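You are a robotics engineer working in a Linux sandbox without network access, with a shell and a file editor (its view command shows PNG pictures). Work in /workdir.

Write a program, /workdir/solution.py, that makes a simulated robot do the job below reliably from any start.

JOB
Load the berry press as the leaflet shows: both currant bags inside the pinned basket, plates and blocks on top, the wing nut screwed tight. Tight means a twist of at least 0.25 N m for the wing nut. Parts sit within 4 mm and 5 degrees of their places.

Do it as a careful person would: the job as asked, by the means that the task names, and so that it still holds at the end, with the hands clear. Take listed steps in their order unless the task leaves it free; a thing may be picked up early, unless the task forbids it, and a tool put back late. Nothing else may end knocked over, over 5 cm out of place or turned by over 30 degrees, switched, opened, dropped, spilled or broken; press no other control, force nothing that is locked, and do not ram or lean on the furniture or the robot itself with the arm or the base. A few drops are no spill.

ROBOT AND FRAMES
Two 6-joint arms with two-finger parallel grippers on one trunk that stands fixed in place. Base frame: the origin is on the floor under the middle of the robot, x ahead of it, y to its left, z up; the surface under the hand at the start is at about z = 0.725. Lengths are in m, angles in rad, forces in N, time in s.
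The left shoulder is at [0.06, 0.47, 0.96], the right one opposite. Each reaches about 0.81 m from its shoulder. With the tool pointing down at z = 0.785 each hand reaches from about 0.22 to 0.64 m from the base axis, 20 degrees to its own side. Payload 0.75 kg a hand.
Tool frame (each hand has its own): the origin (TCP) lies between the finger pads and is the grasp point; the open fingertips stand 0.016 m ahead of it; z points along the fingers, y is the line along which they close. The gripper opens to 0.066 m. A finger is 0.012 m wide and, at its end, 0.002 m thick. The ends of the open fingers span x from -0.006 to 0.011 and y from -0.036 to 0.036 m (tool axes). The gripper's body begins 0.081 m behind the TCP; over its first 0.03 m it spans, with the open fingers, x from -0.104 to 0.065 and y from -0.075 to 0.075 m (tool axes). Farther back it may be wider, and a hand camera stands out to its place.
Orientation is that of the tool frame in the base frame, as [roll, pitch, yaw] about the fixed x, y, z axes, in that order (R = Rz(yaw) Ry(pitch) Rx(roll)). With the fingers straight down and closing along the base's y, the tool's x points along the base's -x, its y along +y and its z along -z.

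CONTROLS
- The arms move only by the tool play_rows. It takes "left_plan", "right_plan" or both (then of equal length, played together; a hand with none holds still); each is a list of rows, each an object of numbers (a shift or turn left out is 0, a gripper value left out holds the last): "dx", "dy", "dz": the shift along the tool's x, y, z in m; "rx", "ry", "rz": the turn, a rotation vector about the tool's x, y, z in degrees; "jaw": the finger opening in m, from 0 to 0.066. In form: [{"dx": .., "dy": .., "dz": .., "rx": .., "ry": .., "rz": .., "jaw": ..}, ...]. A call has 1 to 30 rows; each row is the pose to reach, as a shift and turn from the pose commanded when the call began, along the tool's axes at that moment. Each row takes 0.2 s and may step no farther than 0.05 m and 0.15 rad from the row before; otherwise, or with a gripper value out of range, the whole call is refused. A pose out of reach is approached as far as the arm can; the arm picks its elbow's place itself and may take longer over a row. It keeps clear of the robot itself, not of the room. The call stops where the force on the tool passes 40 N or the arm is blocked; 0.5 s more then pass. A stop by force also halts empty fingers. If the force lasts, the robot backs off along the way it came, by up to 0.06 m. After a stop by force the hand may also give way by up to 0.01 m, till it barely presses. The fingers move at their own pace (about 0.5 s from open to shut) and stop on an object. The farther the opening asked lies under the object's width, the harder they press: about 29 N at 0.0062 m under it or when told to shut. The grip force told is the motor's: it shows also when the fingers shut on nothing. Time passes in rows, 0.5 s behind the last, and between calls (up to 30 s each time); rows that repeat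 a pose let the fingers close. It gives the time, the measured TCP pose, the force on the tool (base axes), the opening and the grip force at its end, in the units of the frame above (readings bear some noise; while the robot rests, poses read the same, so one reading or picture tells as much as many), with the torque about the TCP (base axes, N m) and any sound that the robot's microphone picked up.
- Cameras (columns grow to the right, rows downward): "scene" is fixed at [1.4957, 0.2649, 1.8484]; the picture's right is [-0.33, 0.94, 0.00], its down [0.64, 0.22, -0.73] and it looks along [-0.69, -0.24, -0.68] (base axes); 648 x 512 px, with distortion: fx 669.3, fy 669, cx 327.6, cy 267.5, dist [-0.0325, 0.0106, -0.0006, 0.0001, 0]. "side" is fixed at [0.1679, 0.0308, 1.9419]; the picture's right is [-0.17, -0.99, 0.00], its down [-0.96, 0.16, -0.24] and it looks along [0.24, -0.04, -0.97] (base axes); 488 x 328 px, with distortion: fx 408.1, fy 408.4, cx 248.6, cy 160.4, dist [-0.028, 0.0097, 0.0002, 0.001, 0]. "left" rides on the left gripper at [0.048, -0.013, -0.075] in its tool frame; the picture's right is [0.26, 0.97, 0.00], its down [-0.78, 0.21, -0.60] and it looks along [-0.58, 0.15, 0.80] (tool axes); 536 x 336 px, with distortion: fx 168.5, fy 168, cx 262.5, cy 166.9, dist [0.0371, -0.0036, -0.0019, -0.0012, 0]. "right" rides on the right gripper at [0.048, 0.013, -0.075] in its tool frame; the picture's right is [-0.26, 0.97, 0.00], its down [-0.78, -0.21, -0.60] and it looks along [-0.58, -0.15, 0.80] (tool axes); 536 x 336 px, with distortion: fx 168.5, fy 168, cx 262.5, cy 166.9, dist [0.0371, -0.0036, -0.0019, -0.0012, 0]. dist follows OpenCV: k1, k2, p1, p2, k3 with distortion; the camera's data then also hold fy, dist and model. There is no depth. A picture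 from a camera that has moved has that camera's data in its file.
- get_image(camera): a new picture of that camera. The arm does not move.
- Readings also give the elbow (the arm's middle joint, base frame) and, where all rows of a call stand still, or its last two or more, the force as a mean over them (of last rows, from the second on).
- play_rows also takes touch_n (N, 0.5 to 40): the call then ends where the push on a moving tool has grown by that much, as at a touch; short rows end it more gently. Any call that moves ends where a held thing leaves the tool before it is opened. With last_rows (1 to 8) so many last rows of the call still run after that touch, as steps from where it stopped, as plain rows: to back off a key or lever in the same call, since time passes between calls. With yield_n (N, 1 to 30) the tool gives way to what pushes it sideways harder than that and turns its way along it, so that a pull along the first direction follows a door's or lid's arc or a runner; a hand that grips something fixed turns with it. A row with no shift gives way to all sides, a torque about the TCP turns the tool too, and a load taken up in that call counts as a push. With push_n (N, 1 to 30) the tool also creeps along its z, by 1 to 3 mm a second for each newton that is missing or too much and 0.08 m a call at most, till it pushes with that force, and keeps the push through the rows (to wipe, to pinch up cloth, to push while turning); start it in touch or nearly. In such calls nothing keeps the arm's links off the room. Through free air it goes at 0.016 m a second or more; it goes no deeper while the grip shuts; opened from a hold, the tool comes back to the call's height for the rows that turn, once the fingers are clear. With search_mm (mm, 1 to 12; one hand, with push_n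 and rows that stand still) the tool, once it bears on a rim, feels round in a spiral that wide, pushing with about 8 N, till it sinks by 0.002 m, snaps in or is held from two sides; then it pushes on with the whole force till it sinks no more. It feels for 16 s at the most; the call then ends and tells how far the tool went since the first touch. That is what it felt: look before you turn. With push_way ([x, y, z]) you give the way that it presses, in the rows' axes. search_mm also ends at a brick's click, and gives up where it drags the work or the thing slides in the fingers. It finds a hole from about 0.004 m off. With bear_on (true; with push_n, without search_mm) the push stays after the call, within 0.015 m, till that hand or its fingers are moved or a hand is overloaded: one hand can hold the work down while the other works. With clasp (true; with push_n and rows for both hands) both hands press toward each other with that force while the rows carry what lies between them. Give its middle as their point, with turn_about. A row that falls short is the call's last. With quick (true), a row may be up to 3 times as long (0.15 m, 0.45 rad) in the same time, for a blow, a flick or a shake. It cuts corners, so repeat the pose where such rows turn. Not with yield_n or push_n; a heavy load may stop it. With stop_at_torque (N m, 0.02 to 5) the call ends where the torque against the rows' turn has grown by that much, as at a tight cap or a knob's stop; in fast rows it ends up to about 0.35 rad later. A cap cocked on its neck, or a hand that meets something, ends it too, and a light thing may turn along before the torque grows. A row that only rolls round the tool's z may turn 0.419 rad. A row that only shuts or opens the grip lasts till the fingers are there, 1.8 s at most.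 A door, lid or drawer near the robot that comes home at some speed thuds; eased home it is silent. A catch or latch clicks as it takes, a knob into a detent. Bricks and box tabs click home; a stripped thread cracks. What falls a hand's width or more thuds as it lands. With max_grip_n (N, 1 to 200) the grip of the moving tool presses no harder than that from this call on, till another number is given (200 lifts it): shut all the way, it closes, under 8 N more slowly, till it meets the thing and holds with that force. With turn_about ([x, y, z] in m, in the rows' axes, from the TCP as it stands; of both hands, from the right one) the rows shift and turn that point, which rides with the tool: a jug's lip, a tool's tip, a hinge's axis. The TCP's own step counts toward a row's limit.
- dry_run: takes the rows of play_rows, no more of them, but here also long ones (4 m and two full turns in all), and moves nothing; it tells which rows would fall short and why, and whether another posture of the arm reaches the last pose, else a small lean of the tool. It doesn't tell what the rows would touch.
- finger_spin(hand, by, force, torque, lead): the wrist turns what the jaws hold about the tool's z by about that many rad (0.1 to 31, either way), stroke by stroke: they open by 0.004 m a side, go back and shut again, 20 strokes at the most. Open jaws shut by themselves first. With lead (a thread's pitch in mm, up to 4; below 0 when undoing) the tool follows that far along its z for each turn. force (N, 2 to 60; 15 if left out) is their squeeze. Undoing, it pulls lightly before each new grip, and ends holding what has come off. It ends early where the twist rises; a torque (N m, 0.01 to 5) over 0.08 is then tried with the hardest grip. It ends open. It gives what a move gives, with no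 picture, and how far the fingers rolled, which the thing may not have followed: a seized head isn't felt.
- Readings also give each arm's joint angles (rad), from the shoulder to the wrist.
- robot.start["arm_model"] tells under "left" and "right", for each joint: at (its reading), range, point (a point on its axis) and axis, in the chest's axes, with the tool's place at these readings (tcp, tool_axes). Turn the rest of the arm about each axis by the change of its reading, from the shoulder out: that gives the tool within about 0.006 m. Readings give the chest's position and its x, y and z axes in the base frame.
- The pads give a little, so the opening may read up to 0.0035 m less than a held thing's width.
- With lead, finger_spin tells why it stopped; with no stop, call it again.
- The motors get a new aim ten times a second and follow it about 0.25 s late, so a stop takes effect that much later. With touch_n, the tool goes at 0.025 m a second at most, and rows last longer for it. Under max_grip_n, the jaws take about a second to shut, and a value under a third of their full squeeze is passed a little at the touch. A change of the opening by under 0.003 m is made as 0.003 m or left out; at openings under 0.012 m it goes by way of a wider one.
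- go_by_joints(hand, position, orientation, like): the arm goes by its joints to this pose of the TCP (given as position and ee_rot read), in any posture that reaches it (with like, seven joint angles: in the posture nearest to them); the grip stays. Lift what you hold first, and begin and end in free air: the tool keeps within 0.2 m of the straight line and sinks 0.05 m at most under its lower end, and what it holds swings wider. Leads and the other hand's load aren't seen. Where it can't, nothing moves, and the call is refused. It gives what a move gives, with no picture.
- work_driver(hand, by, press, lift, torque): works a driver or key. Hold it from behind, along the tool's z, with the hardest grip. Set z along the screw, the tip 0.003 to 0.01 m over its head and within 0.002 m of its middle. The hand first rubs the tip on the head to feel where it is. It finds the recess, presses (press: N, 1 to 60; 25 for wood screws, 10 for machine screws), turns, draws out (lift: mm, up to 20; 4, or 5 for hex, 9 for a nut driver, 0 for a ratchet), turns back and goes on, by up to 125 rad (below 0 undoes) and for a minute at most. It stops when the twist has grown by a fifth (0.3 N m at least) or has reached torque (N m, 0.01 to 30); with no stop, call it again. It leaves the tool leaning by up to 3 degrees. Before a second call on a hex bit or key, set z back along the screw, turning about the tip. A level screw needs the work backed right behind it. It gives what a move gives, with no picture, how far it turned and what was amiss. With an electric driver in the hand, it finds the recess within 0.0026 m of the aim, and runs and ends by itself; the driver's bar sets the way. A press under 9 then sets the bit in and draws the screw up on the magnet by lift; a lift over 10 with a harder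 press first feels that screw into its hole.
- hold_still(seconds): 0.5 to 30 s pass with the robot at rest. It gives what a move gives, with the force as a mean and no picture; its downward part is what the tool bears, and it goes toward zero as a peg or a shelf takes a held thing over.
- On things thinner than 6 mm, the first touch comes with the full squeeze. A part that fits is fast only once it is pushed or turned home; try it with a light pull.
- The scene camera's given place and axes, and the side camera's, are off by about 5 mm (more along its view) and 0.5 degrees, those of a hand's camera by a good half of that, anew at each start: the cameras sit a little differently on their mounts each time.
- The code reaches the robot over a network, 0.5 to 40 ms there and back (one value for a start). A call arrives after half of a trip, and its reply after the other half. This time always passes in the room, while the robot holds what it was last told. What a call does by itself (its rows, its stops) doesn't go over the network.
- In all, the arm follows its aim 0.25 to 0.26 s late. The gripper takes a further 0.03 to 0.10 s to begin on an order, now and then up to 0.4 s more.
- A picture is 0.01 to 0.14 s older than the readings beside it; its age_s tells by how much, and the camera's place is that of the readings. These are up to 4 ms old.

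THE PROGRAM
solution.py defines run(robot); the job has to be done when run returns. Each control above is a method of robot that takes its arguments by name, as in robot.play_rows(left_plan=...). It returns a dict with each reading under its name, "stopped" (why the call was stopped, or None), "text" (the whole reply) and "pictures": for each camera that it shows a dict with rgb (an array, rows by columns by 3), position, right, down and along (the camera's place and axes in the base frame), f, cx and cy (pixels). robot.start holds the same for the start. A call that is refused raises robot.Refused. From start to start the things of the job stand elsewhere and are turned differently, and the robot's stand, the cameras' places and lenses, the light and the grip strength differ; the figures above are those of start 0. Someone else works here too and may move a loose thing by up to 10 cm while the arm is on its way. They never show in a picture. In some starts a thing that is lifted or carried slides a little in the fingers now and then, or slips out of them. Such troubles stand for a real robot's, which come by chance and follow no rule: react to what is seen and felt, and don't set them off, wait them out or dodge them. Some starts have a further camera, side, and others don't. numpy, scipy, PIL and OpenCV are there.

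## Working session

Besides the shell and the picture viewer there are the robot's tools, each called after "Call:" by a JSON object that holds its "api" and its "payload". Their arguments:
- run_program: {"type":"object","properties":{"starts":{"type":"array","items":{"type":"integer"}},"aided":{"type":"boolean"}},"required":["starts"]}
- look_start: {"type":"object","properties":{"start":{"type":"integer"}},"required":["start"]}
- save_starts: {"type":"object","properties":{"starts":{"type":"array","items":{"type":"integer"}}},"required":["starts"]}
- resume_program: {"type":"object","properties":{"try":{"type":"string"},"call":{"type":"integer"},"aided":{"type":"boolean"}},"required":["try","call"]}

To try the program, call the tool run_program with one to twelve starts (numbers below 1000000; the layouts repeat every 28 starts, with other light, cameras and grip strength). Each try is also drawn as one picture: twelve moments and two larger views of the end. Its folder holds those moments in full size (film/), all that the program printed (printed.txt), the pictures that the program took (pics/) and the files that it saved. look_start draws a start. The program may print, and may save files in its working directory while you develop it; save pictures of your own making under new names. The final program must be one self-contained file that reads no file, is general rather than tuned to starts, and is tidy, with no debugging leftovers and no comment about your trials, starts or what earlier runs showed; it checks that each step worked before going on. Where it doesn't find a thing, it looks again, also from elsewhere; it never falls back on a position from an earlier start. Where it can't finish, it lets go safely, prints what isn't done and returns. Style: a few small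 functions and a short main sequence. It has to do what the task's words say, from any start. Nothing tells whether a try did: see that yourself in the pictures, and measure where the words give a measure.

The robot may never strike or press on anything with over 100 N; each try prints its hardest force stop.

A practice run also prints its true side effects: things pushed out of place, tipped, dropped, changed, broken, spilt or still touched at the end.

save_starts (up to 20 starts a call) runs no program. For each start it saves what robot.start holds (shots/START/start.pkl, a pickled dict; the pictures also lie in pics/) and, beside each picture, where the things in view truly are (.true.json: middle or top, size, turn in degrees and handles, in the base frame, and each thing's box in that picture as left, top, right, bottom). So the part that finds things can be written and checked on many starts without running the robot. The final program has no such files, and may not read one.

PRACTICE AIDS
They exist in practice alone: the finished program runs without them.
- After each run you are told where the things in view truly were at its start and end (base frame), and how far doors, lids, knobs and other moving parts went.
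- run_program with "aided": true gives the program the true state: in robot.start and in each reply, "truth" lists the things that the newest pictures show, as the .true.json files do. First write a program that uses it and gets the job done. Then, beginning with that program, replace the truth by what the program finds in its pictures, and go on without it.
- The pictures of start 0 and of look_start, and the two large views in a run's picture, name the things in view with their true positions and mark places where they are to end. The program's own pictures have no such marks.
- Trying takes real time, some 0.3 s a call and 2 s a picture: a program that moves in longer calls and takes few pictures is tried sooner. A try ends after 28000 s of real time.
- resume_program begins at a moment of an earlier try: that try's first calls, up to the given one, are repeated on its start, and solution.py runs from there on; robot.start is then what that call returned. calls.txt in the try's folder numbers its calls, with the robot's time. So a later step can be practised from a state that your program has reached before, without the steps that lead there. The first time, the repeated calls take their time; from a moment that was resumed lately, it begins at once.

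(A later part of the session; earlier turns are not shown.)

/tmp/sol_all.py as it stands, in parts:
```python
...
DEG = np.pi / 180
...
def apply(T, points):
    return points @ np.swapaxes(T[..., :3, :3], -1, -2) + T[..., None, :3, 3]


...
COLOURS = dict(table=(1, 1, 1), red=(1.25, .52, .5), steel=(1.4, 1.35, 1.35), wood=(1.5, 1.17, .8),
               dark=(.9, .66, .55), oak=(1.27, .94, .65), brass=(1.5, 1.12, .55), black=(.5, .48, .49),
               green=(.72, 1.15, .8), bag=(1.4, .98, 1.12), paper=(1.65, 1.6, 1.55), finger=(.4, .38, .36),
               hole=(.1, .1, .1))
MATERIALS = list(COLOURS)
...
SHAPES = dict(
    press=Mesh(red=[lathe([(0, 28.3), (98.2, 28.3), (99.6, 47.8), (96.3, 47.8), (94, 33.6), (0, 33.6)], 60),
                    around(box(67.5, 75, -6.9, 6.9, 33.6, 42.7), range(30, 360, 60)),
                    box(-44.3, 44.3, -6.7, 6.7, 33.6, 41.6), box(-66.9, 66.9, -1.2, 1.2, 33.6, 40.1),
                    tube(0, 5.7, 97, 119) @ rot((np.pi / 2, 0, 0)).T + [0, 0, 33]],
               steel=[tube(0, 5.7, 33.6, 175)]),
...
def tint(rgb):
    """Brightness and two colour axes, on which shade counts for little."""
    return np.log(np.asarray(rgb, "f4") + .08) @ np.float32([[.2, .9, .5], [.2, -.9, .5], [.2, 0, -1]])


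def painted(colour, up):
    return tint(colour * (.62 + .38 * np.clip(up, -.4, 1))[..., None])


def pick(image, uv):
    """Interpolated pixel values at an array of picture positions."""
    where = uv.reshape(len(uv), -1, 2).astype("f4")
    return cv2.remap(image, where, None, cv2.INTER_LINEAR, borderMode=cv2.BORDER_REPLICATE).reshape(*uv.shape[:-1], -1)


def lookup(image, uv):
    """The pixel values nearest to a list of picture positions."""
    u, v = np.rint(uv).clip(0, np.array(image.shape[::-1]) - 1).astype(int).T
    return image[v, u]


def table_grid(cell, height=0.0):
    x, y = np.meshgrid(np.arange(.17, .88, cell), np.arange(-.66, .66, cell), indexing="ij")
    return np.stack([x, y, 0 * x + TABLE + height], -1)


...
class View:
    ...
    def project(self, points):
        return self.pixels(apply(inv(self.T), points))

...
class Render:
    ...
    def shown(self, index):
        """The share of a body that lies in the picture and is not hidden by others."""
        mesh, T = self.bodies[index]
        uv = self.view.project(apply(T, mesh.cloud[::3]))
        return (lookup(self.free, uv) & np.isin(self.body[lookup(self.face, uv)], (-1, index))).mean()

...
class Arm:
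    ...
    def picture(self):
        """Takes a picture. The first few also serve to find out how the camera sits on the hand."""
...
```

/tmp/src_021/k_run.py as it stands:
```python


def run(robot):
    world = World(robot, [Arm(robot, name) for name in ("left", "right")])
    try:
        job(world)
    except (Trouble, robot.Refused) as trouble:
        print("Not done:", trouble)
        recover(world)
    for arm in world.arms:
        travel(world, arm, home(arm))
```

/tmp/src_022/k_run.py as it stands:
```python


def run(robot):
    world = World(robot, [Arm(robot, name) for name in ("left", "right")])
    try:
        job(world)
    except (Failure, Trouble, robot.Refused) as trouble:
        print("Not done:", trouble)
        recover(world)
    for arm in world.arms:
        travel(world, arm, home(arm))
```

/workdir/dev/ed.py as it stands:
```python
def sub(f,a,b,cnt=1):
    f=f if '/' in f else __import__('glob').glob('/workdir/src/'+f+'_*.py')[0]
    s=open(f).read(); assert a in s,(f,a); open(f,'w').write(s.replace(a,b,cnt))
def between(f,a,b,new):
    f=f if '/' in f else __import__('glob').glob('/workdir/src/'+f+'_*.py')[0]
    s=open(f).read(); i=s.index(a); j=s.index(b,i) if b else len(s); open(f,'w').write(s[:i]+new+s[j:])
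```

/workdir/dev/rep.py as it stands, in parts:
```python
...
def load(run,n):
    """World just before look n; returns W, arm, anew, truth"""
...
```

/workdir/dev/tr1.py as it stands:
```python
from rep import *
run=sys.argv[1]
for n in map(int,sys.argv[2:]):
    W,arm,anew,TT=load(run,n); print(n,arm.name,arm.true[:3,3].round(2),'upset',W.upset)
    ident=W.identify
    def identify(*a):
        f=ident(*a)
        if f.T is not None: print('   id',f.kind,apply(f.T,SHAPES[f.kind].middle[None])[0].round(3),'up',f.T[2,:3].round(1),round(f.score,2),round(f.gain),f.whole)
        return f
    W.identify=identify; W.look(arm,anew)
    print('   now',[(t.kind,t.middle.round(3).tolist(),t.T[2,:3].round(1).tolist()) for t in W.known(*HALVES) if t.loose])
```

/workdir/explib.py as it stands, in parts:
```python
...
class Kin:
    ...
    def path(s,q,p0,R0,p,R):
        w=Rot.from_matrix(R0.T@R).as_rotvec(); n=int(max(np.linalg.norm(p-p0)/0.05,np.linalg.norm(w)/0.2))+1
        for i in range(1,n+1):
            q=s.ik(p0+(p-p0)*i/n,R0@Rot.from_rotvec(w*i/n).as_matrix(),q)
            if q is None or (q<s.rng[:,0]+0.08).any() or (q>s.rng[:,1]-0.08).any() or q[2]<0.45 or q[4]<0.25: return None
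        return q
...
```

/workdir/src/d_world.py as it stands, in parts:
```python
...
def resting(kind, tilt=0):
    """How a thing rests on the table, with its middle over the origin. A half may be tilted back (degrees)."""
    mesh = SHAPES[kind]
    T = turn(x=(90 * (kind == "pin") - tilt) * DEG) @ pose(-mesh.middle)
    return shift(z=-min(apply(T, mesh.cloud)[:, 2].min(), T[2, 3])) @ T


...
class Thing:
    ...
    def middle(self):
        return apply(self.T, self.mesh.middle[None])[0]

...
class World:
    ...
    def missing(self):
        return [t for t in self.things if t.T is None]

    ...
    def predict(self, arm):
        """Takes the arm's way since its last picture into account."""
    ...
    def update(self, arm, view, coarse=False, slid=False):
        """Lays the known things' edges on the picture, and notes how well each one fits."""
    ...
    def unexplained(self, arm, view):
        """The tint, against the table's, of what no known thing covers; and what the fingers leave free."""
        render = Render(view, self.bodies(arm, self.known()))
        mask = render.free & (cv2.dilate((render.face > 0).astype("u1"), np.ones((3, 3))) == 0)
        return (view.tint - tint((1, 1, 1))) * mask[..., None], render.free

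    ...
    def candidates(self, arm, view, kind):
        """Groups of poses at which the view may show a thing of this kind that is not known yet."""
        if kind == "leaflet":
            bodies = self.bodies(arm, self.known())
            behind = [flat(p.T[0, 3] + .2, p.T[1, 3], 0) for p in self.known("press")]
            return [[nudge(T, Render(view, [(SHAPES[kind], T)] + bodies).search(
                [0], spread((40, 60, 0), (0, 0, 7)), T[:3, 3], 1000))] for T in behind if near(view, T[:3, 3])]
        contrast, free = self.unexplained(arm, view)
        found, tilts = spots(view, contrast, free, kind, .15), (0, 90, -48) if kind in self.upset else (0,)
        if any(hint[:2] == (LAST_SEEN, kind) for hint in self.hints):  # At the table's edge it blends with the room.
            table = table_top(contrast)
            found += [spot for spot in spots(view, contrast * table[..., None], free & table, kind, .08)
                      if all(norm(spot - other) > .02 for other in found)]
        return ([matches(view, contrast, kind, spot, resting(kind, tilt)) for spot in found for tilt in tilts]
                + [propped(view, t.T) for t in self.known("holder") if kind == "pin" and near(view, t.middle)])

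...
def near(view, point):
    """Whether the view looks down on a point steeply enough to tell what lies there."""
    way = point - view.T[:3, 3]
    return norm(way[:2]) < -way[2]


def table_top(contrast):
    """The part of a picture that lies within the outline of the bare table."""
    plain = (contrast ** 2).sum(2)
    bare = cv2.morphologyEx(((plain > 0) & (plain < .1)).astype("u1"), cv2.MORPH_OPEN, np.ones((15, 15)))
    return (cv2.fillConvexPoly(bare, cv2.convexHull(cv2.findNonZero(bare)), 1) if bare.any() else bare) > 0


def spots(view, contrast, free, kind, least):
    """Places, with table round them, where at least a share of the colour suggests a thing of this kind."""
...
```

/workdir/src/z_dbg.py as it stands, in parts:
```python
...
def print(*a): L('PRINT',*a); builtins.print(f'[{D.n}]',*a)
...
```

```bash
cd /workdir; cat > dev/sp2.py <<'E'
from rep import *
run,kind=sys.argv[1:3]; ims=[]
for n in map(int,sys.argv[3:]):
    W,arm,anew,TT=load(run,n); view=arm.picture(); W.predict(arm); W.update(arm,view,True)
    print('hints',[(h.weight,h.kind,h.spot.round(2)) for h in W.hints], 'missing',[t.kind for t in W.missing()])
    contrast,free=W.unexplained(arm,view); tc=[t['centre'] for k,T,t in TT if k==kind]
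    table=table_top(contrast); c0=contrast; contrast=contrast*table[...,None]; free=free&table
    mesh, cell = SHAPES[kind], .005
    grid = table_grid(cell, apply(resting(kind), mesh.middle[None])[0, 2])
    print('grid',grid[...,0].min(),grid[...,0].max(),grid[...,1].min(),grid[...,1].max())
    colour, plain = np.array(COLOURS[MATERIALS[mesh.material[0]]]), (contrast ** 2).sum(2)
    miss = [((contrast + tint((1, 1, 1)) - painted(colour, np.array(up))) ** 2).sum(2) for up in (0, 1)]
    alike = (np.minimum(*miss) < np.minimum(plain, .1)).astype("f4")
    blur = .45 * mesh.bulk / cell
    blobs = cv2.GaussianBlur(pick(alike, view.project(grid))[..., 0], (0, 0), blur)
    peaks = (blobs == cv2.dilate(blobs, np.ones((2 * int(2 * blur) + 1,) * 2))) & (blobs > .05)
    a=np.arange(0,360,15)*DEG; print(n,tc,'blob at truth',[blobs[np.unravel_index(norm(grid[...,:2]-c[:2],axis=2).argmin(),blobs.shape)].round(2) for c in tc])
    for spot,b in zip(grid[peaks],blobs[peaks]):
        if tc and norm(spot[:2]-tc[0][:2])<.15:
            ring = view.project(spot + min(mesh.radius + .01, .12) * np.c_[np.cos(a), np.sin(a), 0 * a]); shown = lookup(free, ring); bare = lookup(plain, ring)[shown] < .1
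            print('   ',spot.round(3),b.round(2),near(view,spot),shown.mean().round(2),bare.mean().round(2))
    rgb=arm.robot.get_image(arm.name)['pictures'][arm.name]['rgb']
    ims.append(np.hstack([cv2.resize(np.asarray(rgb),alike.shape[::-1]),np.dstack([alike*255,table*100,plain.clip(0,1)*255]).astype('u1')]))
cv2.imwrite('/workdir/v/a.png',np.vstack(ims)[...,::-1])
E
./py dev/sp2.py 047_start3 green 105 107
```

```text
hints [(2, 'green', array([0.28, 0.37, 0.77]))] missing ['green']
grid 0.17 0.8750000000000007 -0.66 0.6550000000000012
105 [[0.269, 0.416, 0.775]] blob at truth [np.float32(0.15)]
    [0.27 0.47 0.78] 0.45 True 0.38 0.78
hints [(2, 'green', array([0.28, 0.37, 0.77]))] missing ['green']
grid 0.17 0.8750000000000007 -0.66 0.6550000000000012
107 [[0.269, 0.416, 0.775]] blob at truth [np.float32(0.24)]
    [0.17 0.34 0.78] 0.8 True 0.38 0.56
```

View /workdir/v/a.png

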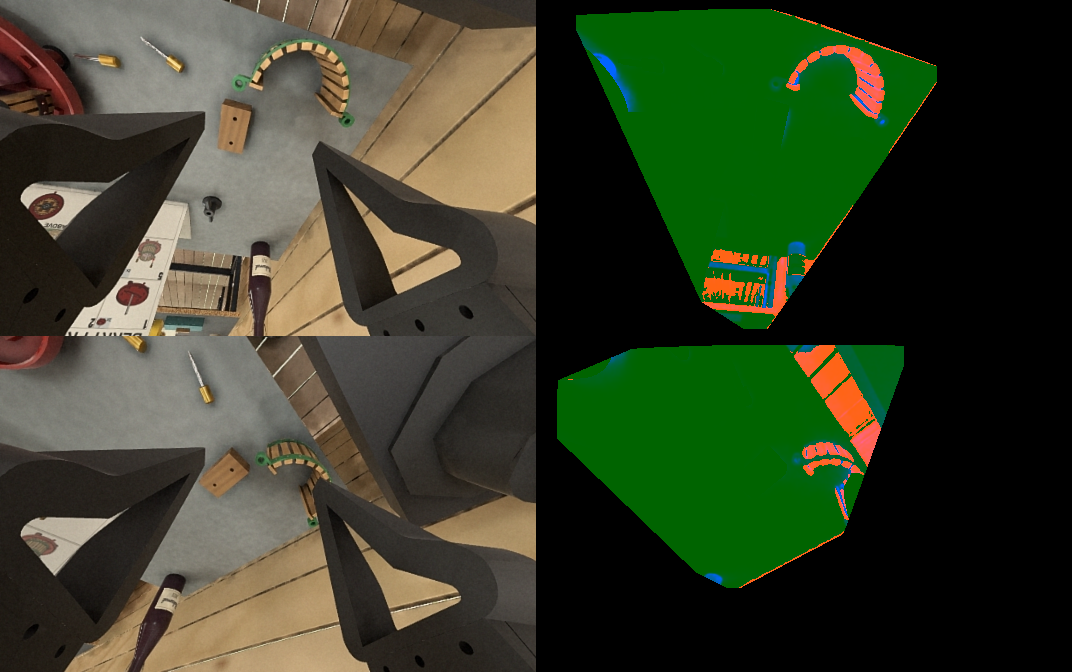

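```bash
cd /workdir; python - <<'E'
import sys; sys.path.insert(0,'dev')
from ed import *
sub('d','''            table = table_top(contrast)
            found += [spot for spot in spots(view, contrast * table[..., None], free & table, kind, .08)
''','''            contrast = contrast * table_top(contrast)[..., None]
            found += [spot for spot in spots(view, contrast, free, kind, .08)
''')
E
./py dev/tr1.py 047_start3 105 107; W=200 ./lg 047_start3 95 125 | head -60
```

```text
105 left [0.29 0.37 0.98] upset {'green', 'black'}
   id green [0.26 0.42 0.78] up [-0.  0.  1.] 0.52 1516 True
   now [('green', [0.259, 0.418, 0.775], [-0.0, 0.0, 1.0])]
107 left [0.26 0.31 0.98] upset {'green', 'black'}
   id green [0.22 0.35 0.78] up [ 0.  0. -1.] 0.0 429 True
   now []
 95 l [463 1 143] w8.3 *bla:.47 hand (1.3 0.4 -0.3 0.1 0.5 -0.3) goal (2.6 -1.0 14.0 -0.3 -0.1 -0.2)
 96 l [463 0 129] w8.3 *bla:.42 hand (1.3 0.4 -0.3 0.1 0.5 -0.3) goal (2.8 -2.6 -0.1 -0.7 -0.3 -0.3)
 97 l [460 1 129] w8.3 *bla:.47 hand (1.3 0.4 -0.3 0.1 0.5 -0.3) goal (0.9 -1.8 0.2 -0.4 -0.4 0.2)
>> let_go c250 
 98 l [460 0 184] w30.4
>> install c253 
>> correction c253 
 99 l [391 -2 256] w66.0
100 l [383 20 250] w66.0
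 seat black 0 .18 est(0.9 0.6 33.6 0.3 -0.3 -0.0) true(1.0 1.6 34.5 0.0 0.0 0.0) tilt 0
101 l [287 368 266] w66.0
>> take c260 green left cost 0.7 seat (1, 0) contact [ 0. 61. 86.] toolz [0.0, 0.0, -1.0] spare 0.016 rough False
102 l [253 365 150] w24.3
PRINT Trying again: the green is not where it was
>> recover c262 
>> let_go c262 
>> install c264 
>> correction c264 
103 l [392 0 249] w66.0
104 l [382 20 246] w66.0
 seat black 0 .25 est(1.0 0.7 33.7 0.4 -0.3 -0.3) true(1.0 1.6 34.5 0.0 0.0 0.0) tilt 0
105 l [286 369 252] w66.0
106 l [318 355 251] w66.0
107 l [258 306 251] w66.0
108 l [379 294 250] w66.0
109 l [258 507 250] w66.0
110 l [439 355 249] w66.0
111 l [379 504 250] w66.0 
112 l [318 554 252] w66.0 
113 l [316 167 251] w66.0
114 l [499 294 249] w66.0
115 l [440 561 249] w66.0 
116 l [285 370 250] w66.0
117 l [319 354 251] w66.0
118 l [257 306 250] w66.0
119 l [378 293 250] w66.0
120 l [257 505 250] w66.0
121 l [439 355 249] w66.0
122 l [378 506 250] w66.0 
123 l [319 554 251] w66.0 
124 l [317 167 250] w66.0
125 l [499 294 249] w66.0
```

```bash
cd /workdir; cat src/e_arm.py src/f_plan.py
```

```text
# ---------------------------------------------------------------- arms

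def eased(rows):
    """Shares of a way that takes about that many rows at full pace, and begins and ends gently."""
    t = np.linspace(0, 1, int(1.5 * rows) + 3)[1:]
    return np.sin(t * np.pi / 2) ** 2


def straight(start, end, pace=0.03):
    step = gap(end, start)
    return [nudge(start, step * t) for t in eased(max(norm(step[:3]) / pace, norm(step[3:]) / 0.1))]


def wiggle(T, reach):
    """Poses that spiral out from T, sideways and in heading, and back again."""
    t = np.linspace(0, 1, 28)[1:]
    size, a = reach * np.minimum(1, 4 * np.minimum(t, 1 - t)), 6 * np.pi * t
    return [nudge(T, step) for step in np.c_[np.cos(a), np.sin(a), 0 * a, 0 * a, 0 * a, .6 * np.sin(a * 2 / 3)]
            * size[:, None] * spread(1, 1)] if reach else []


class Arm:
    """One arm: kinematics, and moves that make up for the friction in its joints."""

    LOWEST = np.array([-2.0, 0.15, 0.33, -2.2, 0.25, -2.95])
    HIGHEST = np.array([2.0, 2.2, 2.5, 2.2, 2.1, 2.95])
    LAG = np.array([[-.13, .25, -.8, -.2, -.2, -.2], [.13, 2.65, .05, .2, .2, .2]]) * DEG
    LAG_RANGE = np.array([.15, .6, .6, .2, .3, .2]) * DEG

    def __init__(self, robot, name):
        model = robot.start["arm_model"][name]
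        shoulder, elbow, wrist = np.array(model["point"])[[1, 3, 5]]
        self.robot, self.name = robot, name
        self.side = np.sign(shoulder[1])
        self.shoulder = shoulder + robot.start["chest position"]
        self.upper, self.fore, self.hand = norm([elbow - shoulder, wrist - elbow, model["tcp"] - wrist], axis=1)
        self.lag = self.LAG.copy()
        self.jaw = OPEN
        self.errors = np.zeros(12)  # Offsets of the six joints, and a nudge of the tool for all else.
        self.greys, self.mounts, self.mount = [], [], None
        self.load = self.source = self.in_hand = self.imprint = None
        self.note(robot.start)
        self.sent = self.read

    @property
    def true(self):
        """Where the tool really is, as far as the pictures tell."""
        return self.reached(self.joints(self.read))

    def picture(self):
        """Takes a picture. The first few also serve to find out how the camera sits on the hand."""
        view = View(self.robot.get_image(camera=self.name)["pictures"][self.name], self.greys)
        self.greys.append(view.grey)
        if len(self.mounts) < 7:
            self.mounts.append(camera_mount(copy(view), self.read, self.width))
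            self.mount = nudge(self.mounts[0], np.median([gap(m, self.mounts[0]) for m in self.mounts], 0))
        return view

    def joints(self, T):
        """Azimuth, lift, elbow bend, forearm roll, wrist pitch and spin for tool poses."""
        a, b = self.upper, self.fore
        wrist = T[..., :3, 3] - self.hand * T[..., :3, 2] - self.shoulder
        far = norm(wrist, axis=-1)
        azimuth = np.arctan2(wrist[..., 1], wrist[..., 0])
        bend = np.arccos(((far ** 2 - a * a - b * b) / (2 * a * b)).clip(-1, 1))
        lift = np.arcsin(wrist[..., 2] / far) + np.arctan2(b * np.sin(bend), a + b * np.cos(bend))
        forearm = Rotation.from_euler("ZY", np.stack([azimuth, bend - lift], -1)).inv().as_matrix()
        G = forearm @ T[..., :3, :3] @ rot((0, -np.pi / 2, 0))
        return np.stack([azimuth, lift, bend, np.arctan2(G[..., 1, 0], -G[..., 2, 0]),
                         np.arccos(G[..., 0, 0].clip(-1, 1)), np.arctan2(G[..., 0, 1], G[..., 0, 2])], -1)

    def tool(self, q):
        azimuth = rot((0, 0, q[0]))
        forearm = azimuth @ rot((0, q[2] - q[1], 0))
        R = forearm @ Rotation.from_euler("XYX", q[3:]).as_matrix() @ rot((0, np.pi / 2, 0))
        elbow = self.shoulder + self.upper * azimuth @ [np.cos(q[1]), 0, np.sin(q[1])]
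        return pose(elbow + self.fore * forearm[:, 0] + self.hand * R[:, 2], R)

    def reached(self, readings):
        return nudge(self.tool(readings + self.errors[:6]), self.errors[6:])

    def readings(self, T):
        """What the joints read with the tool at these true poses, or as near to them as it reaches."""
        q = self.joints(self.within_reach(nudge(T, -self.errors[6:]))) - self.errors[:6]
        q[..., 4] = np.minimum(q[..., 4], self.HIGHEST[4] + .03)
        return q

    def sway(self, T):
        """How each of the errors nudges the tool at a pose."""
        q = self.joints(T)
        return np.c_[np.transpose([gap(self.tool(q + 1e-5 * e), self.tool(q)) / 1e-5 for e in np.eye(6)]), np.eye(6)]

    def within_reach(self, T):
        """Draws poses in toward the shoulder where the elbow would be nearly straight."""
        wrist = T[..., :3, 3] - self.hand * T[..., :3, 2] - self.shoulder
        longest = (self.upper + self.fore) * np.cos(self.LOWEST[2] / 2)
        share = np.sqrt(longest ** 2 - wrist[..., 2:] ** 2) / norm(wrist[..., :2], axis=-1, keepdims=True)
        T = T.copy()
        T[..., :2, 3] -= wrist[..., :2] * (1 - share).clip(0)
        return T

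    def forearm(self, T):
        """Points along the underside of the forearm for tool poses."""
        azimuth, lift, bend = np.moveaxis(self.joints(T)[..., None, :3], -1, 0)
        slope = lift - bend
        way = np.stack([np.cos(slope) * np.cos(azimuth), np.cos(slope) * np.sin(azimuth), np.sin(slope)], -1)
        return apply(T, np.array([[0, 0, -self.hand]])) - way * np.linspace(.04, .2, 7)[:, None] - [0, 0, .04]

    def margin(self, T):
        """How far (rad) the joints stay from their limits with the tool at these true poses. The lift counts triple."""
        q = self.joints(T) - self.errors[:6]
        return (np.minimum(q - self.LOWEST, self.HIGHEST - q) * [1, 3, 1, 1, 1, 1]).min(-1)

    def note(self, reply):
        rotation = Rotation.from_euler("xyz", reply[self.name + "_ee_rot"]).as_matrix()
        self.read = pose(reply[self.name + "_position"], rotation)
        self.width = reply[self.name + "_width"]
        self.reply = reply

    def jump(self, T):
        """Goes to a pose by the joints, if the robot finds a way. That also makes the commanded pose known."""
        angles = Rotation.from_matrix(T[:3, :3]).as_euler("xyz")
        with suppress(self.robot.Refused):
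            self.note(self.robot.go_by_joints(hand=self.name, position=T[:3, 3].tolist(), orientation=angles.tolist()))
            self.sent = T

    def give_up(self, reason):
        self.jump(self.read)
        raise Trouble(f"the {self.name} arm was stopped: {reason}")

    def play(self, aims, **guard):
        """Commands these poses one after the other, in rows short enough for the robot."""
        poses = [self.sent]
        for aim in aims:
            last, step = poses[-1], gap(aim, poses[-1])
            count = int(max(norm(step[:3]) / 0.048, norm(step[3:]) / 0.145)) + 1
            poses += [nudge(last, step * (k + 1) / count) for k in range(count)]
        for first in range(1, len(poses), 30):
            steps = [gap(inv(self.sent) @ T, np.eye(4)) / spread(1000, 1) for T in poses[first:first + 30]]
            rows = [dict(zip(("dx", "dy", "dz", "rx", "ry", "rz"), step.tolist()), jaw=self.jaw) for step in steps]
            self.note(self.robot.play_rows(**{self.name + "_plan": rows}, **guard))
            self.sent = self.read if self.reply["stopped"] else poses[first + len(rows) - 1]
            if self.reply["stopped"] or norm(gap(self.sent, self.read)[:3]) > .08:
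                self.give_up(self.reply["stopped"] or "it fell short")
            if self.load and self.width < EMPTY:
                self.give_up("the fingers are empty")

    def follow(self, path, free=True, **guard):
        """Leads the tool through poses. Each joint is commanded ahead by its lag for the way that it moves.

        The shoulder's lag grows with the reach. In free air, what is left of the error corrects the lags.
        """
        at, aim, way, aims = self.joints(self.read), self.joints(self.sent), np.full(6, -1), []
        for q, T in zip(self.readings(np.array(path)), path):
            moves, lag = np.abs(q - at) > 0.05 * DEG, self.lag.copy()
            lag[:, 1] *= .4 + 1.2 * norm((T[:3, 3] - self.shoulder)[:2])
            way = np.where(moves, q > at, way)
            aim = np.where(moves, q + lag[way, range(6)], aim)
            at = np.where(moves, q, at)
            aims.append(self.tool(aim))
        self.play(aims + aims[-1:], **guard)
        if free and norm(gap(self.tool(at), self.read)[:2]) > .02:
            self.give_up("it strayed")
        if free and norm(gap(self.tool(at), self.read)[:3]) > .007:
            self.jump(self.sent)  # A row that falls short leaves the robot's commanded pose apart from this one.
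        if free:
            moved = np.flatnonzero(way >= 0)
            self.lag[way[moved], moved] += 0.3 * (at - self.joints(self.read))[moved]
            self.lag = self.lag.clip(self.LAG - self.LAG_RANGE, self.LAG + self.LAG_RANGE)

    def line(self, goal, pace=0.02, free=True):
        self.follow(straight(self.true, goal, pace), free)

    def grip(self, opening):
        """Moves the fingers, once the hand no longer bears down on anything."""
        for _ in range(8):
            if self.reply[self.name + "_wrist_force"][2] > 11:
                self.play([shift(z=MM) @ self.sent])
        for _ in range(3):
            with suppress(Trouble):
                self.jaw = min(opening, OPEN)
                return self.play([self.sent] * 3)
            self.jaw = min(max(self.width, 0), OPEN)  # The fingertips may have caught on the table.
            self.line(shift(z=1.5 * MM) @ self.true, free=False)
        raise Trouble("the fingers cannot move")


# ---------------------------------------------------------------- ways through the room

# Boxes round the hand in the tool frame: hand camera, rail, camera bracket, wrist.
HAND = Mesh.cover(MM * np.concatenate([box(28, 71, -30, 30, -92, -55), box(-41, 41, -79, 79, -116, -65),
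                                       box(-119, -30, -27, 27, -142, -85), box(-45, 45, -41, 41, -240, -110)]), .012)
FINGER_SKIN = Mesh.cover(FINGERS[1].quads, .005)


def hand_points(opening):
    finger = FINGER_SKIN + [0, opening / 2, 0]
    return np.concatenate([HAND, finger, finger * [1, -1, 1]])


class Terrain:
    """The height of what stands on and round the table, seen from above."""

    CELL, CORNER = .0015, np.array([0, -.75])

    def __init__(self, world, without=()):
        self.heights, self.widened = np.full((700, 1000), TABLE - .003, "f4"), {}
        self.heights[:int(.18 / self.CELL)] = .835  # The robot's platform.
        for hint in world.hints:
            if hint[:2] == (LAST_SEEN, "press"):  # Its spindle may stand anywhere round there.
                centre = np.array(self.cells(hint.spot))[::-1].tolist()
                cv2.circle(self.heights, centre, int(.2 / self.CELL), THREAD, -1)
        self.heights[:, int(1.42 / self.CELL):] = 2  # The wall on the left.
        for thing in world.known():
            if thing not in without:
                points = apply(thing.T, thing.mesh.skin)
                np.maximum.at(self.heights, self.cells(points), points[:, 2].astype("f4"))

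    def cells(self, points):
        index = ((points[..., :2] - self.CORNER) / self.CELL).astype(int)
        return index[..., 0].clip(0, 699), index[..., 1].clip(0, 999)

    def room(self, points, margin):
        """How far sets of points stay above everything within a margin round them."""
        if margin not in self.widened:
            disk = cv2.getStructuringElement(cv2.MORPH_ELLIPSE, (2 * round(margin / self.CELL) + 1,) * 2)
            self.widened[margin] = cv2.dilate(self.heights, disk)
        return (points[..., 2] - self.widened[margin][self.cells(points)]).min(-1)


def route(world, arm, goal):
    """Tool poses that lead to the goal over all things. A load is kept low, so that it cannot fall far."""
    start, terrain = arm.true, Terrain(world, [arm.load])
    points = [hand_points(arm.jaw), hand_points(arm.width)]
    if arm.load:
        points.append(apply(arm.in_hand, arm.load.mesh.cloud))
    a, b = arm.readings(np.array([start, goal]))
    across = np.array([arm.reached(q) for q in np.linspace(a, b, 2 + int(pacing(arm, [start, goal])[-1] * 1.5))])
    apart = cdist(across[:, :2, 3], across[:, :2, 3]) + cdist(*[pacing(arm, across)[:, None]] * 2) * .008
    if arm.load:
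        across[:, 2, 3] = np.minimum(across[:, 2, 3], start[2, 3])
    for _ in range(3):
        room = np.minimum(terrain.room(apply(across, np.concatenate(points)), .025) - .028,
                          terrain.room(arm.forearm(across), .04))
        need = np.minimum(-room, TABLE + .36 - across[:, 2, 3])
        across[:, 2, 3] += (need - (8 if arm.load else 1.5) * apart ** 2).max(1).clip(0)
        across = np.array([arm.reached(q) for q in arm.readings(across)])
    rows = pacing(arm, across)
    path = [arm.reached(q) for q in interp1d(rows / rows[-1], arm.readings(across), axis=0)(eased(rows[-1]))]
    return straight(start, level(start, across[0])) + path + straight(level(goal, across[-1]), goal)


def level(T, other):
    """A pose, raised to the height of another."""
    return shift(z=other[2, 3] - T[2, 3]) @ T


def pacing(arm, poses):
    """How many rows at full pace it takes to get from the first of some tool poses to each one."""
    poses = np.array(poses)
    turns, shifts = np.diff(arm.readings(poses), axis=0), np.diff(poses[:, :3, 3], axis=0)
    return np.r_[0, np.cumsum(np.maximum(abs(turns).max(1) / .11, norm(shifts, axis=1) / .035) + .001)]


def travel(world, arm, goal):
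    """Takes an arm to a pose, once the other one is out of the way."""
    for other in world.arms:
        if other is not arm and norm((other.true - home(other))[:3, 3]) > .05:
            other.follow(route(world, other, home(other)))
    arm.follow(route(world, arm, goal))


def home(arm):
    return shift(.28, .44 * arm.side, TABLE + .3) @ DOWN


def strain(arm, tools):
    """A cost for the arm's posture at tool poses; infinite out of reach."""
    margin = arm.margin(tools)
    return np.where(margin > .03, (1 - margin / .3).clip(0) ** 2, np.inf)


def view_of(world, point, distance, arms=None, yaw=0.0):
    """Takes the best placed arm to where its camera looks down on a point, turned by about yaw, and looks."""
    angles = DEG * np.array(list(product(range(-90, 91, 30), range(-40, 21, 10), range(-30, 31, 15))))
    tools = np.tile(np.eye(4), (len(angles), 1, 1))
    tools[:, :3, :3] = Rotation.from_euler("ZYX", angles + [yaw, 0, 0]).as_matrix()
    tools = pose(point) @ tools @ DOWN @ shift(x=-.01, z=-distance)
    room = Terrain(world).room(apply(tools, hand_points(OPEN)), .025)
    costs = (angles ** 2 * [.3, 3, 3]).sum(1) + (.03 - room).clip(0) * 1e3
    arms = arms or world.arms
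    costs = np.array([costs + strain(arm, tools) for arm in arms])
    which, k = np.unravel_index(costs.argmin(), costs.shape)
    if costs[which, k] > 10:
        return view_of(world, point, distance + .04, arms, yaw) if distance < .35 else None
    arms[which].jaw = OPEN
    travel(world, arms[which], tools[k])
    return arms[which]
```

```bash
cd /workdir; cat src/i_job.py src/k_run.py; diff <(cat backup/src_043/[a-k]_*.py) <(cat src/[a-k]_*.py) | head -150
```

```text
# ---------------------------------------------------------------- the job

SNUG, TIGHT = .16, .55  # Readings in N m, with an allowance for the friction in the wrist.
LONGEST_LEAD = .04  # How far the command may run ahead of the soft arm when it pulls.


def look_over(world):
    """Looks at the parts on the press from two sides. Gives, for each one in sight, how well it fits at best."""
    arm, fits = min(world.arms, key=lambda arm: norm((arm.true - world.press.T)[:2, 3])), {}
    for thing in world.placed.values():
        world.loosen(thing, thing.T, spread(1, 1), thing.T @ pose(thing.mesh.middle))
    for yaw in (-.8, .8):
        view = look_at(world, world.press.T[:3, 3] + [0, 0, .12], .13, [arm], yaw=yaw)
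        for bag in world.known("bag") if view and ("green", 1) not in world.placed else ():
            if not bag.loose and bag.fit is not None and bag.fit < .5 * GOOD_FIT["bag"]:  # A half may have shoved it.
                world.refit(arm, view, bag, bag.T @ pose(bag.mesh.middle), (0, 0, 1), spread((8, 8, 1), (1, 1, 3)))
        fits.update({t: max(t.fit, fits.get(t, 0)) for t in world.placed.values() if t.fit is not None})
    return fits


def correction(world):
    """Checks the parts that went in last. Gives the move to seat one anew that sits badly, if it can be taken."""
    fits, latest = look_over(world), max((kind for kind, _ in world.placed), key=list(SIDES).index)
    for side in SIDES[latest]:
        thing = world.placed.get((latest, side))
        if thing in fits and fits[thing] < .05:
            world.lose(thing, thing.middle)
            raise Trouble(f"the {latest} is not in its place")
        if thing and thing.corrections < 2 and misfit(world, latest, side) > 1:
            move = plan(world, thing, seats(latest, [side]))
            if move.thing:
                print(f"The {latest} sits badly and is taken again.")
                thing.corrections += 1
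                return move


def next_move(world):
    """The move that brings the next part into its place, or to where it can be taken there. None if all are in."""
    for kind in SIDES:
        if free := seats(kind, [side for side in SIDES[kind] if (kind, side) not in world.placed]):
            thing = min(at_hand(world, kind), key=lambda t: plan(world, t, free).cost)
            inspect(world, thing)
            move = plan(world, thing, free)
            if move.thing is None:
                raise Trouble(f"no way to bring the {kind} to its place")
            return move


def install(world):
    """One step of loading the press. Tells whether all parts are in."""
    if not world.placed and not fetch_press(world):
        return False
    move = world.placed and correction(world) or next_move(world)
    if move:
        carry(world, move)
    return not move


def fork(arm, nut, yaw, height=0.0):
    """The tool's pose with the open fingers astride the nut's hub, leaning as far as the arm's reach demands."""
    x, y, _ = nut.T[:3, 3] - arm.shoulder
    lean = max(1 - .55 / norm((x, y)), 0) / arm.hand
    return pose(nut.T[:3, 3] + [0, 0, .02 + height]) @ turn(lean * y, -lean * x) @ turn(z=yaw) @ DOWN @ pose(-PAD)


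def twist(arm, nut, yaw, end):
    """Turns the fork to a heading, in small steps once the nut resists. Tells whether it bears a firm twist."""
    torques = [0]
    while yaw > end and min(torques[-2:]) < TIGHT:
        yaw -= (0 if torques[-1] > TIGHT else 2 if max(torques[-4:]) > SNUG else 6) * DEG
        arm.follow([fork(arm, nut, yaw)], False)
        torques.append(arm.reply[arm.name + "_ft_torque"][2])
    return min(torques[-2:]) >= TIGHT


def screw(world):
    """Turns the nut on by half a turn: the open fingers push its wings round. Tells whether it is tight."""
    nut = world.placed["nut", 0]
    arm = min(world.arms, key=lambda arm: norm((nut.T[:3, 3] - arm.shoulder)[:2]))
    spin, yaw = min(((arm.joints(fork(arm, nut, yaw))[5] + 2.7) % (2 * np.pi) - 2.7, yaw)
                    for yaw in heading(nut.T) + np.array([0, np.pi]))
    arm.jaw = .05
    travel(world, arm, fork(arm, nut, yaw, .033))
    world.look(arm)
    arm.line(fork(arm, nut, yaw), free=False)
    if arm.true[2, 3] > fork(arm, nut, yaw)[2, 3] + .008:
        nut.T = nut.T @ turn(z=90 * DEG)
        raise Trouble("the fingers did not get down between the nut's wings")
    world.tight = twist(arm, nut, yaw, yaw + spin - 2.5)
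    yaw = heading(arm.true @ DOWN)
    nut.T = flat(*nut.T[:2, 3], yaw + 59 * DEG, nut.T[2, 3] - .8 * MM)
    world.loosen(nut, nut.T, spread((0, 0, 1), (0, 0, 3)))
    clear = fork(arm, nut, yaw + .5)
    arm.follow(straight(arm.true, clear) + straight(clear, shift(z=.033) @ clear), False)
    world.look(arm)
    return world.tight


def persist(world, step, limit):
    """Repeats a step until it tells that it is through, clearing the hands after each trouble."""
    troubles = 0
    for _ in range(limit):
        try:
            if troubles:
                recover(world)
            if step(world):
                return
            troubles = 0
        except (Trouble, world.robot.Refused) as trouble:
            troubles += 1
            if troubles > 7:
                raise Failure(trouble)
            print("Trying again:", trouble)
    raise Failure(f"the step '{step.__name__}' does not come to an end")


def in_the_way(world, points):
    """The things, but for the press, that lie near some points. Points without a height stand for all heights."""
    tree = cKDTree(points)
    return [t for t in world.known() if t.kind != "press"
            and tree.query(apply(t.T, t.mesh.cloud[::3])[:, :tree.m], distance_upper_bound=.02)[0].min() < .014]


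def swept(press, spot):
    """Points of the table that the press covers on its way to a spot."""
    outline = apply(press.T, press.mesh.cloud[::25])[:, :2]
    return np.concatenate([outline + (spot - press.T[:2, 3]) * t for t in np.linspace(.2, 1, 6)])


def best_spot(world):
    """Where the press should stand for both arms to work on it, weighed against the effort of getting it there."""
    here = world.press.T[:2, 3]

    def cost(spot):
        far = np.array([norm(spot - arm.shoulder[:2]) for arm in world.arms])
        effort = 0
        if spot is not here:
            blockers = in_the_way(world, swept(world.press, spot))
            effort = .7 + 4 * norm(spot - here) + sum(1 if t.kind in GRASPS else np.inf for t in blockers)
        return (((far - .58).clip(0) / .045) ** 2).sum() + (max(far.min() - .575, 0) / .02) ** 2 + effort

    nearest = max(world.extent[0][0] + .065, .37)
    others = [np.array([nearest + x, y]) for x in np.arange(0, .12, .02) for y in np.arange(-.1, .09, .02)]
    return min([here] + others, key=cost)


def rim_grasp(world, spot):
    """The best way to pinch the tray's rim for a pull to a spot, and the points that the hand passes in that pull."""
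    press, terrain = world.press, Terrain(world, [world.press])
    x, y = inv(press.T)[:2, :2] @ (spot - press.T[:2, 3])
    track, ahead = np.array([press.T @ shift(x * t, y * t) for t in np.linspace(0, 1, 15)]), np.arctan2(-x, y) / DEG
    rim = [(*point, a, ((a - ahead) / 8) ** 2) for *point, a, _ in on_arc(98, 43, ahead + np.arange(-15, 16, 5), 1)]
    picks = options(world, press, [press.T], True, grasps(4, rim, range(-40, 41, 10), (-16, -8, 0, 8, 16)))
    if not picks:
        raise Trouble("the press is out of reach")

    def passed(pick):
        return apply(track @ pick.grasp.tool, hand_points(pick.grasp.width)).reshape(-1, 3)

    def cost(pick):
        return pick.cost + min(posture_cost(pick.arm, track[-1] @ pick.grasp.tool), 5)

    pick = min(sorted(picks, key=cost)[:300], key=lambda o: cost(o) + 3 * (terrain.room(passed(o), .014) < .012))
    return pick, passed(pick)


def drag(world, pick, spot):
    """Pulls the press along the table by its rim, as far toward a spot as the hand gets freely."""
    press, arm = world.press, pick.arm
    take(world, Move(0, press, arm, pick.grasp, pick.spare, None, None))
    goal, arm.load, lead = arm.true, None, 0
    for _ in range(25):
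        start, rest = arm.true, spot - world.press.T[:2, 3]
        step = rest / norm(rest) * min(norm(rest), .02)
        room = Terrain(world, [press]).room(apply(shift(*step) @ start, hand_points(arm.width)), .0075)
        if norm(rest) < .012 or arm.width < .0005 or arm.margin(start) < 0 or room < .002:
            break
        goal[:2, 3] = start[:2, 3] + step * (1 + lead / norm(step))
        arm.line(goal, .01, free=False)
        gained = (arm.true - start)[:2, 3]
        if lead == LONGEST_LEAD and norm(gained) < .003:
            break
        lead, press.T = min(norm((goal - arm.true)[:2, 3]), LONGEST_LEAD), shift(*gained) @ press.T
        world.loosen(press, press.T, spread((4, 4, 0), (0, 0, 5)))
        world.look(arm)
    arm.jump(arm.read)
    press.mishaps.pop()
    let_go(world, arm)


def hemmed_in(world, spot):
    """The parts that could not be taken any more once the basket stands at a spot."""
    later, yaw = copy(world), heading(world.press.T)
    later.things = press, black, green = [copy(t) for t in world.things if t.kind in ("press", *HALVES)]
    press.T, black.T, green.T = flat(*spot, yaw), flat(*spot, yaw, FLOOR), flat(*spot, yaw + np.pi, FLOOR)
    return [t for t in world.known("pin", "plate", "block", "nut")
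            if norm(t.middle[:2] - spot) < .2 and not options(later, t, [t.T], True)]


def put_aside(world, thing, keep_out):
    inspect(world, thing)
    move = relay(world, thing, keep_out=keep_out)
    if move.thing is None:
        raise Trouble(f"no room to put the {thing.kind} aside")
    carry(world, move)


def orient(world):
    """Looks round the press till the spout shows, since the tray looks much the same from six sides."""
    for yaw, (x, y), arm in product((0, 1.2), ((-.1, 0), (0, -.1), (0, .1), (.1, 0)), world.arms):
        view = look_at(world, world.press.middle + [x, y, 0], .22, [arm], yaw=yaw)
        angle = view and world.spout_heading(arm, view)
        if angle is not None:
            world.put(world.press, flat(*world.press.T[:2, 3], angle), ON_TABLE)
            return world.update(arm, view)
    raise Trouble("the spout is not to be seen")


def fetch_press(world):
    """One step toward having the press where both arms reach it. Tells whether it is there."""
    press, = at_hand(world, "press")
    inspect(world, press)
    spot = best_spot(world)
    there, ground = norm(spot - press.T[:2, 3]) < .02, swept(press, spot)
    blockers = ([] if there else in_the_way(world, ground)) + hemmed_in(world, spot)
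    keep_out = np.r_[ground, spot + 1.3 * (ground[-len(ground) // 6:] - spot)]
    if not there and not blockers:
        pick, passed = rim_grasp(world, spot)
        blockers = [t for t in in_the_way(world, passed) if t.kind in GRASPS]
        keep_out = np.r_[keep_out, passed[passed[:, 2] < TABLE + .11, :2]]
    if blockers:
        put_aside(world, blockers[0], keep_out)
    elif there:
        orient(world)
    else:
        drag(world, pick, spot)
    return there and not blockers


def verify(world):
    """Has a last look at the loaded press, and tells what is amiss."""
    look_over(world)
    for kind, side in world.placed:
        if kind != "nut" and misfit(world, kind, side) > 1.5:
            print(f"Not sure that the {kind} sits well.")
    if world.placed["nut", 0].T[2, 3] > THREAD - 7 * MM:
        print("Not done: the nut is tight, but not down on the blocks.")
    return True


def withdraw(world):
    recover(world)
    for arm in world.arms:
        travel(world, arm, home(arm))
    return True


def run(robot):
    world = World(robot, [Arm(robot, name) for name in ("left", "right")])
    try:
        persist(world, survey, 3)
        persist(world, install, 50)
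        persist(world, screw, 24)
        persist(world, verify, 3)
    except Exception as failure:
        left = [kind for kind in SIDES for side in SIDES[kind] if (kind, side) not in world.placed]
        print(f"Not done: {failure}. Still to go in: {', '.join(left) or 'nothing'}. Nut tight: {world.tight}.")
    with suppress(Exception):
        persist(world, withdraw, 3)
518a519
> END_FOR_END = shift(z=.1) @ turn(y=np.pi)
523,524c524,525
< def resting(kind, on_back=False):
<     """How a thing rests on the table, with its middle over the origin."""
---
> def resting(kind, tilt=0):
>     """How a thing rests on the table, with its middle over the origin. A half may be tilted back (degrees)."""
526c527
<     T = turn(x=90 * DEG * ((kind == "pin") - on_back)) @ pose(-mesh.middle)
---
>     T = turn(x=(90 * (kind == "pin") - tilt) * DEG) @ pose(-mesh.middle)
531,532c532,533
<     """Whether this is a basket half that lies on its back."""
<     return kind in HALVES and T[2, 1] < -.5
---
>     """Whether this is a basket half that leans far over, lies on its back or stands on its head."""
>     return kind in HALVES and T[2, 2] < .87
570a572
>         self.upset = set()  # The halves that got lost at some time, and so may have toppled.
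606a609
>         self.upset |= {thing.kind} & set(HALVES)
734a738
>         ends = [np.eye(4), END_FOR_END] if kind in self.upset else [np.eye(4)]
740c744
<             render = Render(part, [(mesh, T)] + others)
---
>             render = max((Render(part, [(mesh, T @ end)] + others) for end in ends), key=lambda render: render.gain(0))
743,745c747,749
<                 score *= Render(part, [(SHAPES["green"], T)] + others).green(0) == (kind == "green")
<                 score *= 1 + .25 * toppled(kind, T)  # Its inside lies in the shade.
<             return Find(score, render.gain(0), kind, T, whole)
---
>                 green = any(Render(part, [(SHAPES["green"], T @ end)] + others).green(0) for end in ends)
>                 score *= (green == (kind == "green")) * (1 + .25 * (T[2, 1] < -.5))  # On its back it is in more shade.
>             return Find(score, render.gain(0), kind, render.bodies[0][1], whole)
775,777c779,784
<         fallen = kind in HALVES and any(hint[:2] == (LAST_SEEN, kind) for hint in self.hints)
<         return ([matches(view, contrast, kind, spot, resting(kind, on_back))
<                  for spot in spots(view, contrast, free, kind) for on_back in {False, fallen}]
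---
>         found, tilts = spots(view, contrast, free, kind, .15), (0, 90, -48) if kind in self.upset else (0,)
>         if any(hint[:2] == (LAST_SEEN, kind) for hint in self.hints):  # At the table's edge it blends with the room.
>             contrast = contrast * table_top(contrast)[..., None]
>             found += [spot for spot in spots(view, contrast, free, kind, .08)
>                       if all(norm(spot - other) > .02 for other in found)]
>         return ([matches(view, contrast, kind, spot, resting(kind, tilt)) for spot in found for tilt in tilts]
816,817c823,831
< def spots(view, contrast, free, kind):
<     """Places, with table round them, whose colour suggests a thing of this kind."""
---
> def table_top(contrast):
>     """The part of a picture that lies within the outline of the bare table."""
>     plain = (contrast ** 2).sum(2)
>     bare = cv2.morphologyEx(((plain > 0) & (plain < .1)).astype("u1"), cv2.MORPH_OPEN, np.ones((15, 15)))
>     return (cv2.fillConvexPoly(bare, cv2.convexHull(cv2.findNonZero(bare)), 1) if bare.any() else bare) > 0
> 
> 
> def spots(view, contrast, free, kind, least):
>     """Places, with table round them, where at least a share of the colour suggests a thing of this kind."""
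825c839
<     peaks = (blobs == cv2.dilate(blobs, np.ones((2 * int(2 * blur) + 1,) * 2))) & (blobs > .15)
---
>     peaks = (blobs == cv2.dilate(blobs, np.ones((2 * int(2 * blur) + 1,) * 2))) & (blobs > least)
1233c1247
< NO_MOVE, RELAY_COST = Move(np.inf, *[None] * 6), 1.5
---
> NO_MOVE, NOWHERE, RELAY_COST = Move(np.inf, *[None] * 6), np.empty((0, 2)), 1.5
1263,1266c1277,1282
< # A toppled half is taken across one of its edge boards, and is set down on its foot.
< RIGHTING = [g for z, lean in ((34, 50), (34, 57), (43, 64), (48, 70), (53, 75))
<             for g in grasps(17, [(x, 4, z, 90, 0) for x in (-56.5, 56.5)], (-lean, lean), (-8, 0, 8), True)
<             if g.tool[1, 2] > 0]
---
> # A toppled half is taken across an edge board: to be stood on its foot, or at least to be laid down elsewhere.
> RIGHTING, LAYING = [[g for z, lean in holds for x in (-56.5, 56.5)
>                      for g in grasps(17, [(x, 4, z, 90, 0)], (-lean, lean), (-8, 0, 8), True) if g.tool[1, 2] > 0]
>                     for holds in (((34, 50), (34, 57), (43, 64), (48, 70), (53, 75)),
>                                   ((34, 40), (34, 50), (43, 64), *product([50], range(80, 141, 10))))]
> FLANKS = grasps(8, on_arc(61, 88, (-60.8, 60.8), 60), rough=True)  # For a half that leans forward on something.
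1296,1297c1312,1314
<     usable = usable or (RIGHTING if toppled(thing.kind, poses[0]) else GRASPS[thing.kind])
<     usable = [g for g in usable if taking or not g.rough]
---
>     if not usable and toppled(thing.kind, poses[0]):
>         usable = FLANKS if poses[0][2, 1] > 0 else RIGHTING
>     usable = [g for g in usable or GRASPS[thing.kind] if taking or not g.rough]
1311c1328
< def free_spots(world, thing, terrain, keep_out):
---
> def free_spots(world, thing, rest, terrain, keep_out):
1314c1331
<     tree, rest, grid = cKDTree(others), resting(thing.kind), table_grid(.03).reshape(-1, 3)
---
>     tree, grid = cKDTree(others), table_grid(.03).reshape(-1, 3)
1323c1340
< def stopover(world, thing, picks, places=(), keep_out=np.empty((0, 2))):
---
> def stopover(world, thing, picks, places=(), keep_out=NOWHERE, tilt=0):
1325,1327c1342,1344
<     legs = [varied(ends, resting(thing.kind)) for ends in ((picks, places) if places else (picks,))]
<     terrain = Terrain(world, [thing])
<     spots = free_spots(world, thing, terrain, keep_out)
---
>     rest, terrain = resting(thing.kind, tilt), Terrain(world, [thing])
>     legs = [varied(ends, rest) for ends in ((picks, places) if places else (picks,))]
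>     spots = free_spots(world, thing, rest, terrain, keep_out)
1355a1373,1381
> def relay(world, thing, places=(), keep_out=NOWHERE):
>     """The best move that stands a thing elsewhere on the table. A toppled half may have to be laid handier first."""
>     move = stopover(world, thing, options(world, thing, [thing.T], True), places, keep_out)
>     if move.thing is None and toppled(thing.kind, thing.T):
>         onward = [Option(0, arm, grasp, None, SPARE) for arm, grasp in product(world.arms, RIGHTING)]
>         move = stopover(world, thing, options(world, thing, [thing.T], True, LAYING), onward, keep_out, 90)
>     return move._replace(cost=move.cost + RELAY_COST)
> 
> 
1360,1361d1385
<     if not picks or not places:
<         return NO_MOVE
1365,1367c1389,1390
<     if min(move.cost for move in moves) > picks[0].cost + places[0].cost + RELAY_COST:
<         move = stopover(world, thing, picks, places)
<         moves.append(move._replace(cost=move.cost + RELAY_COST))
---
>     if places and min(move.cost for move in moves) > sum(o.cost for o in picks[:1] + places[:1]) + RELAY_COST:
>         moves.append(relay(world, thing, places))
1406c1429
<     """Looks for missing things where they are suspected, and for the urgent kinds all over the table."""
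---
>     """Looks for missing things where they are suspected, round where they got lost, and if urgent all over."""
1411a1435,1436
>         ways = [min((norm(hint.spot - spot) for hint in world.hints if hint.kind in wanted
>                      and hint.weight == LAST_SEEN), default=np.inf) for spot in spots]
1415,1416c1440,1441
<         elif spots and wanted & set(urgent):
<             look_at(world, spots.pop(0), .25, yaw=.6 * (-1) ** len(spots))
---
>         elif spots and (wanted & set(urgent) or min(ways) < .25):
>             look_at(world, spots.pop(np.argmin(ways)), .25, yaw=.6 * (-1) ** len(spots))
1798c1823
<     move = stopover(world, thing, options(world, thing, [thing.T], True), keep_out=keep_out)
---
>     move = relay(world, thing, keep_out=keep_out)
```

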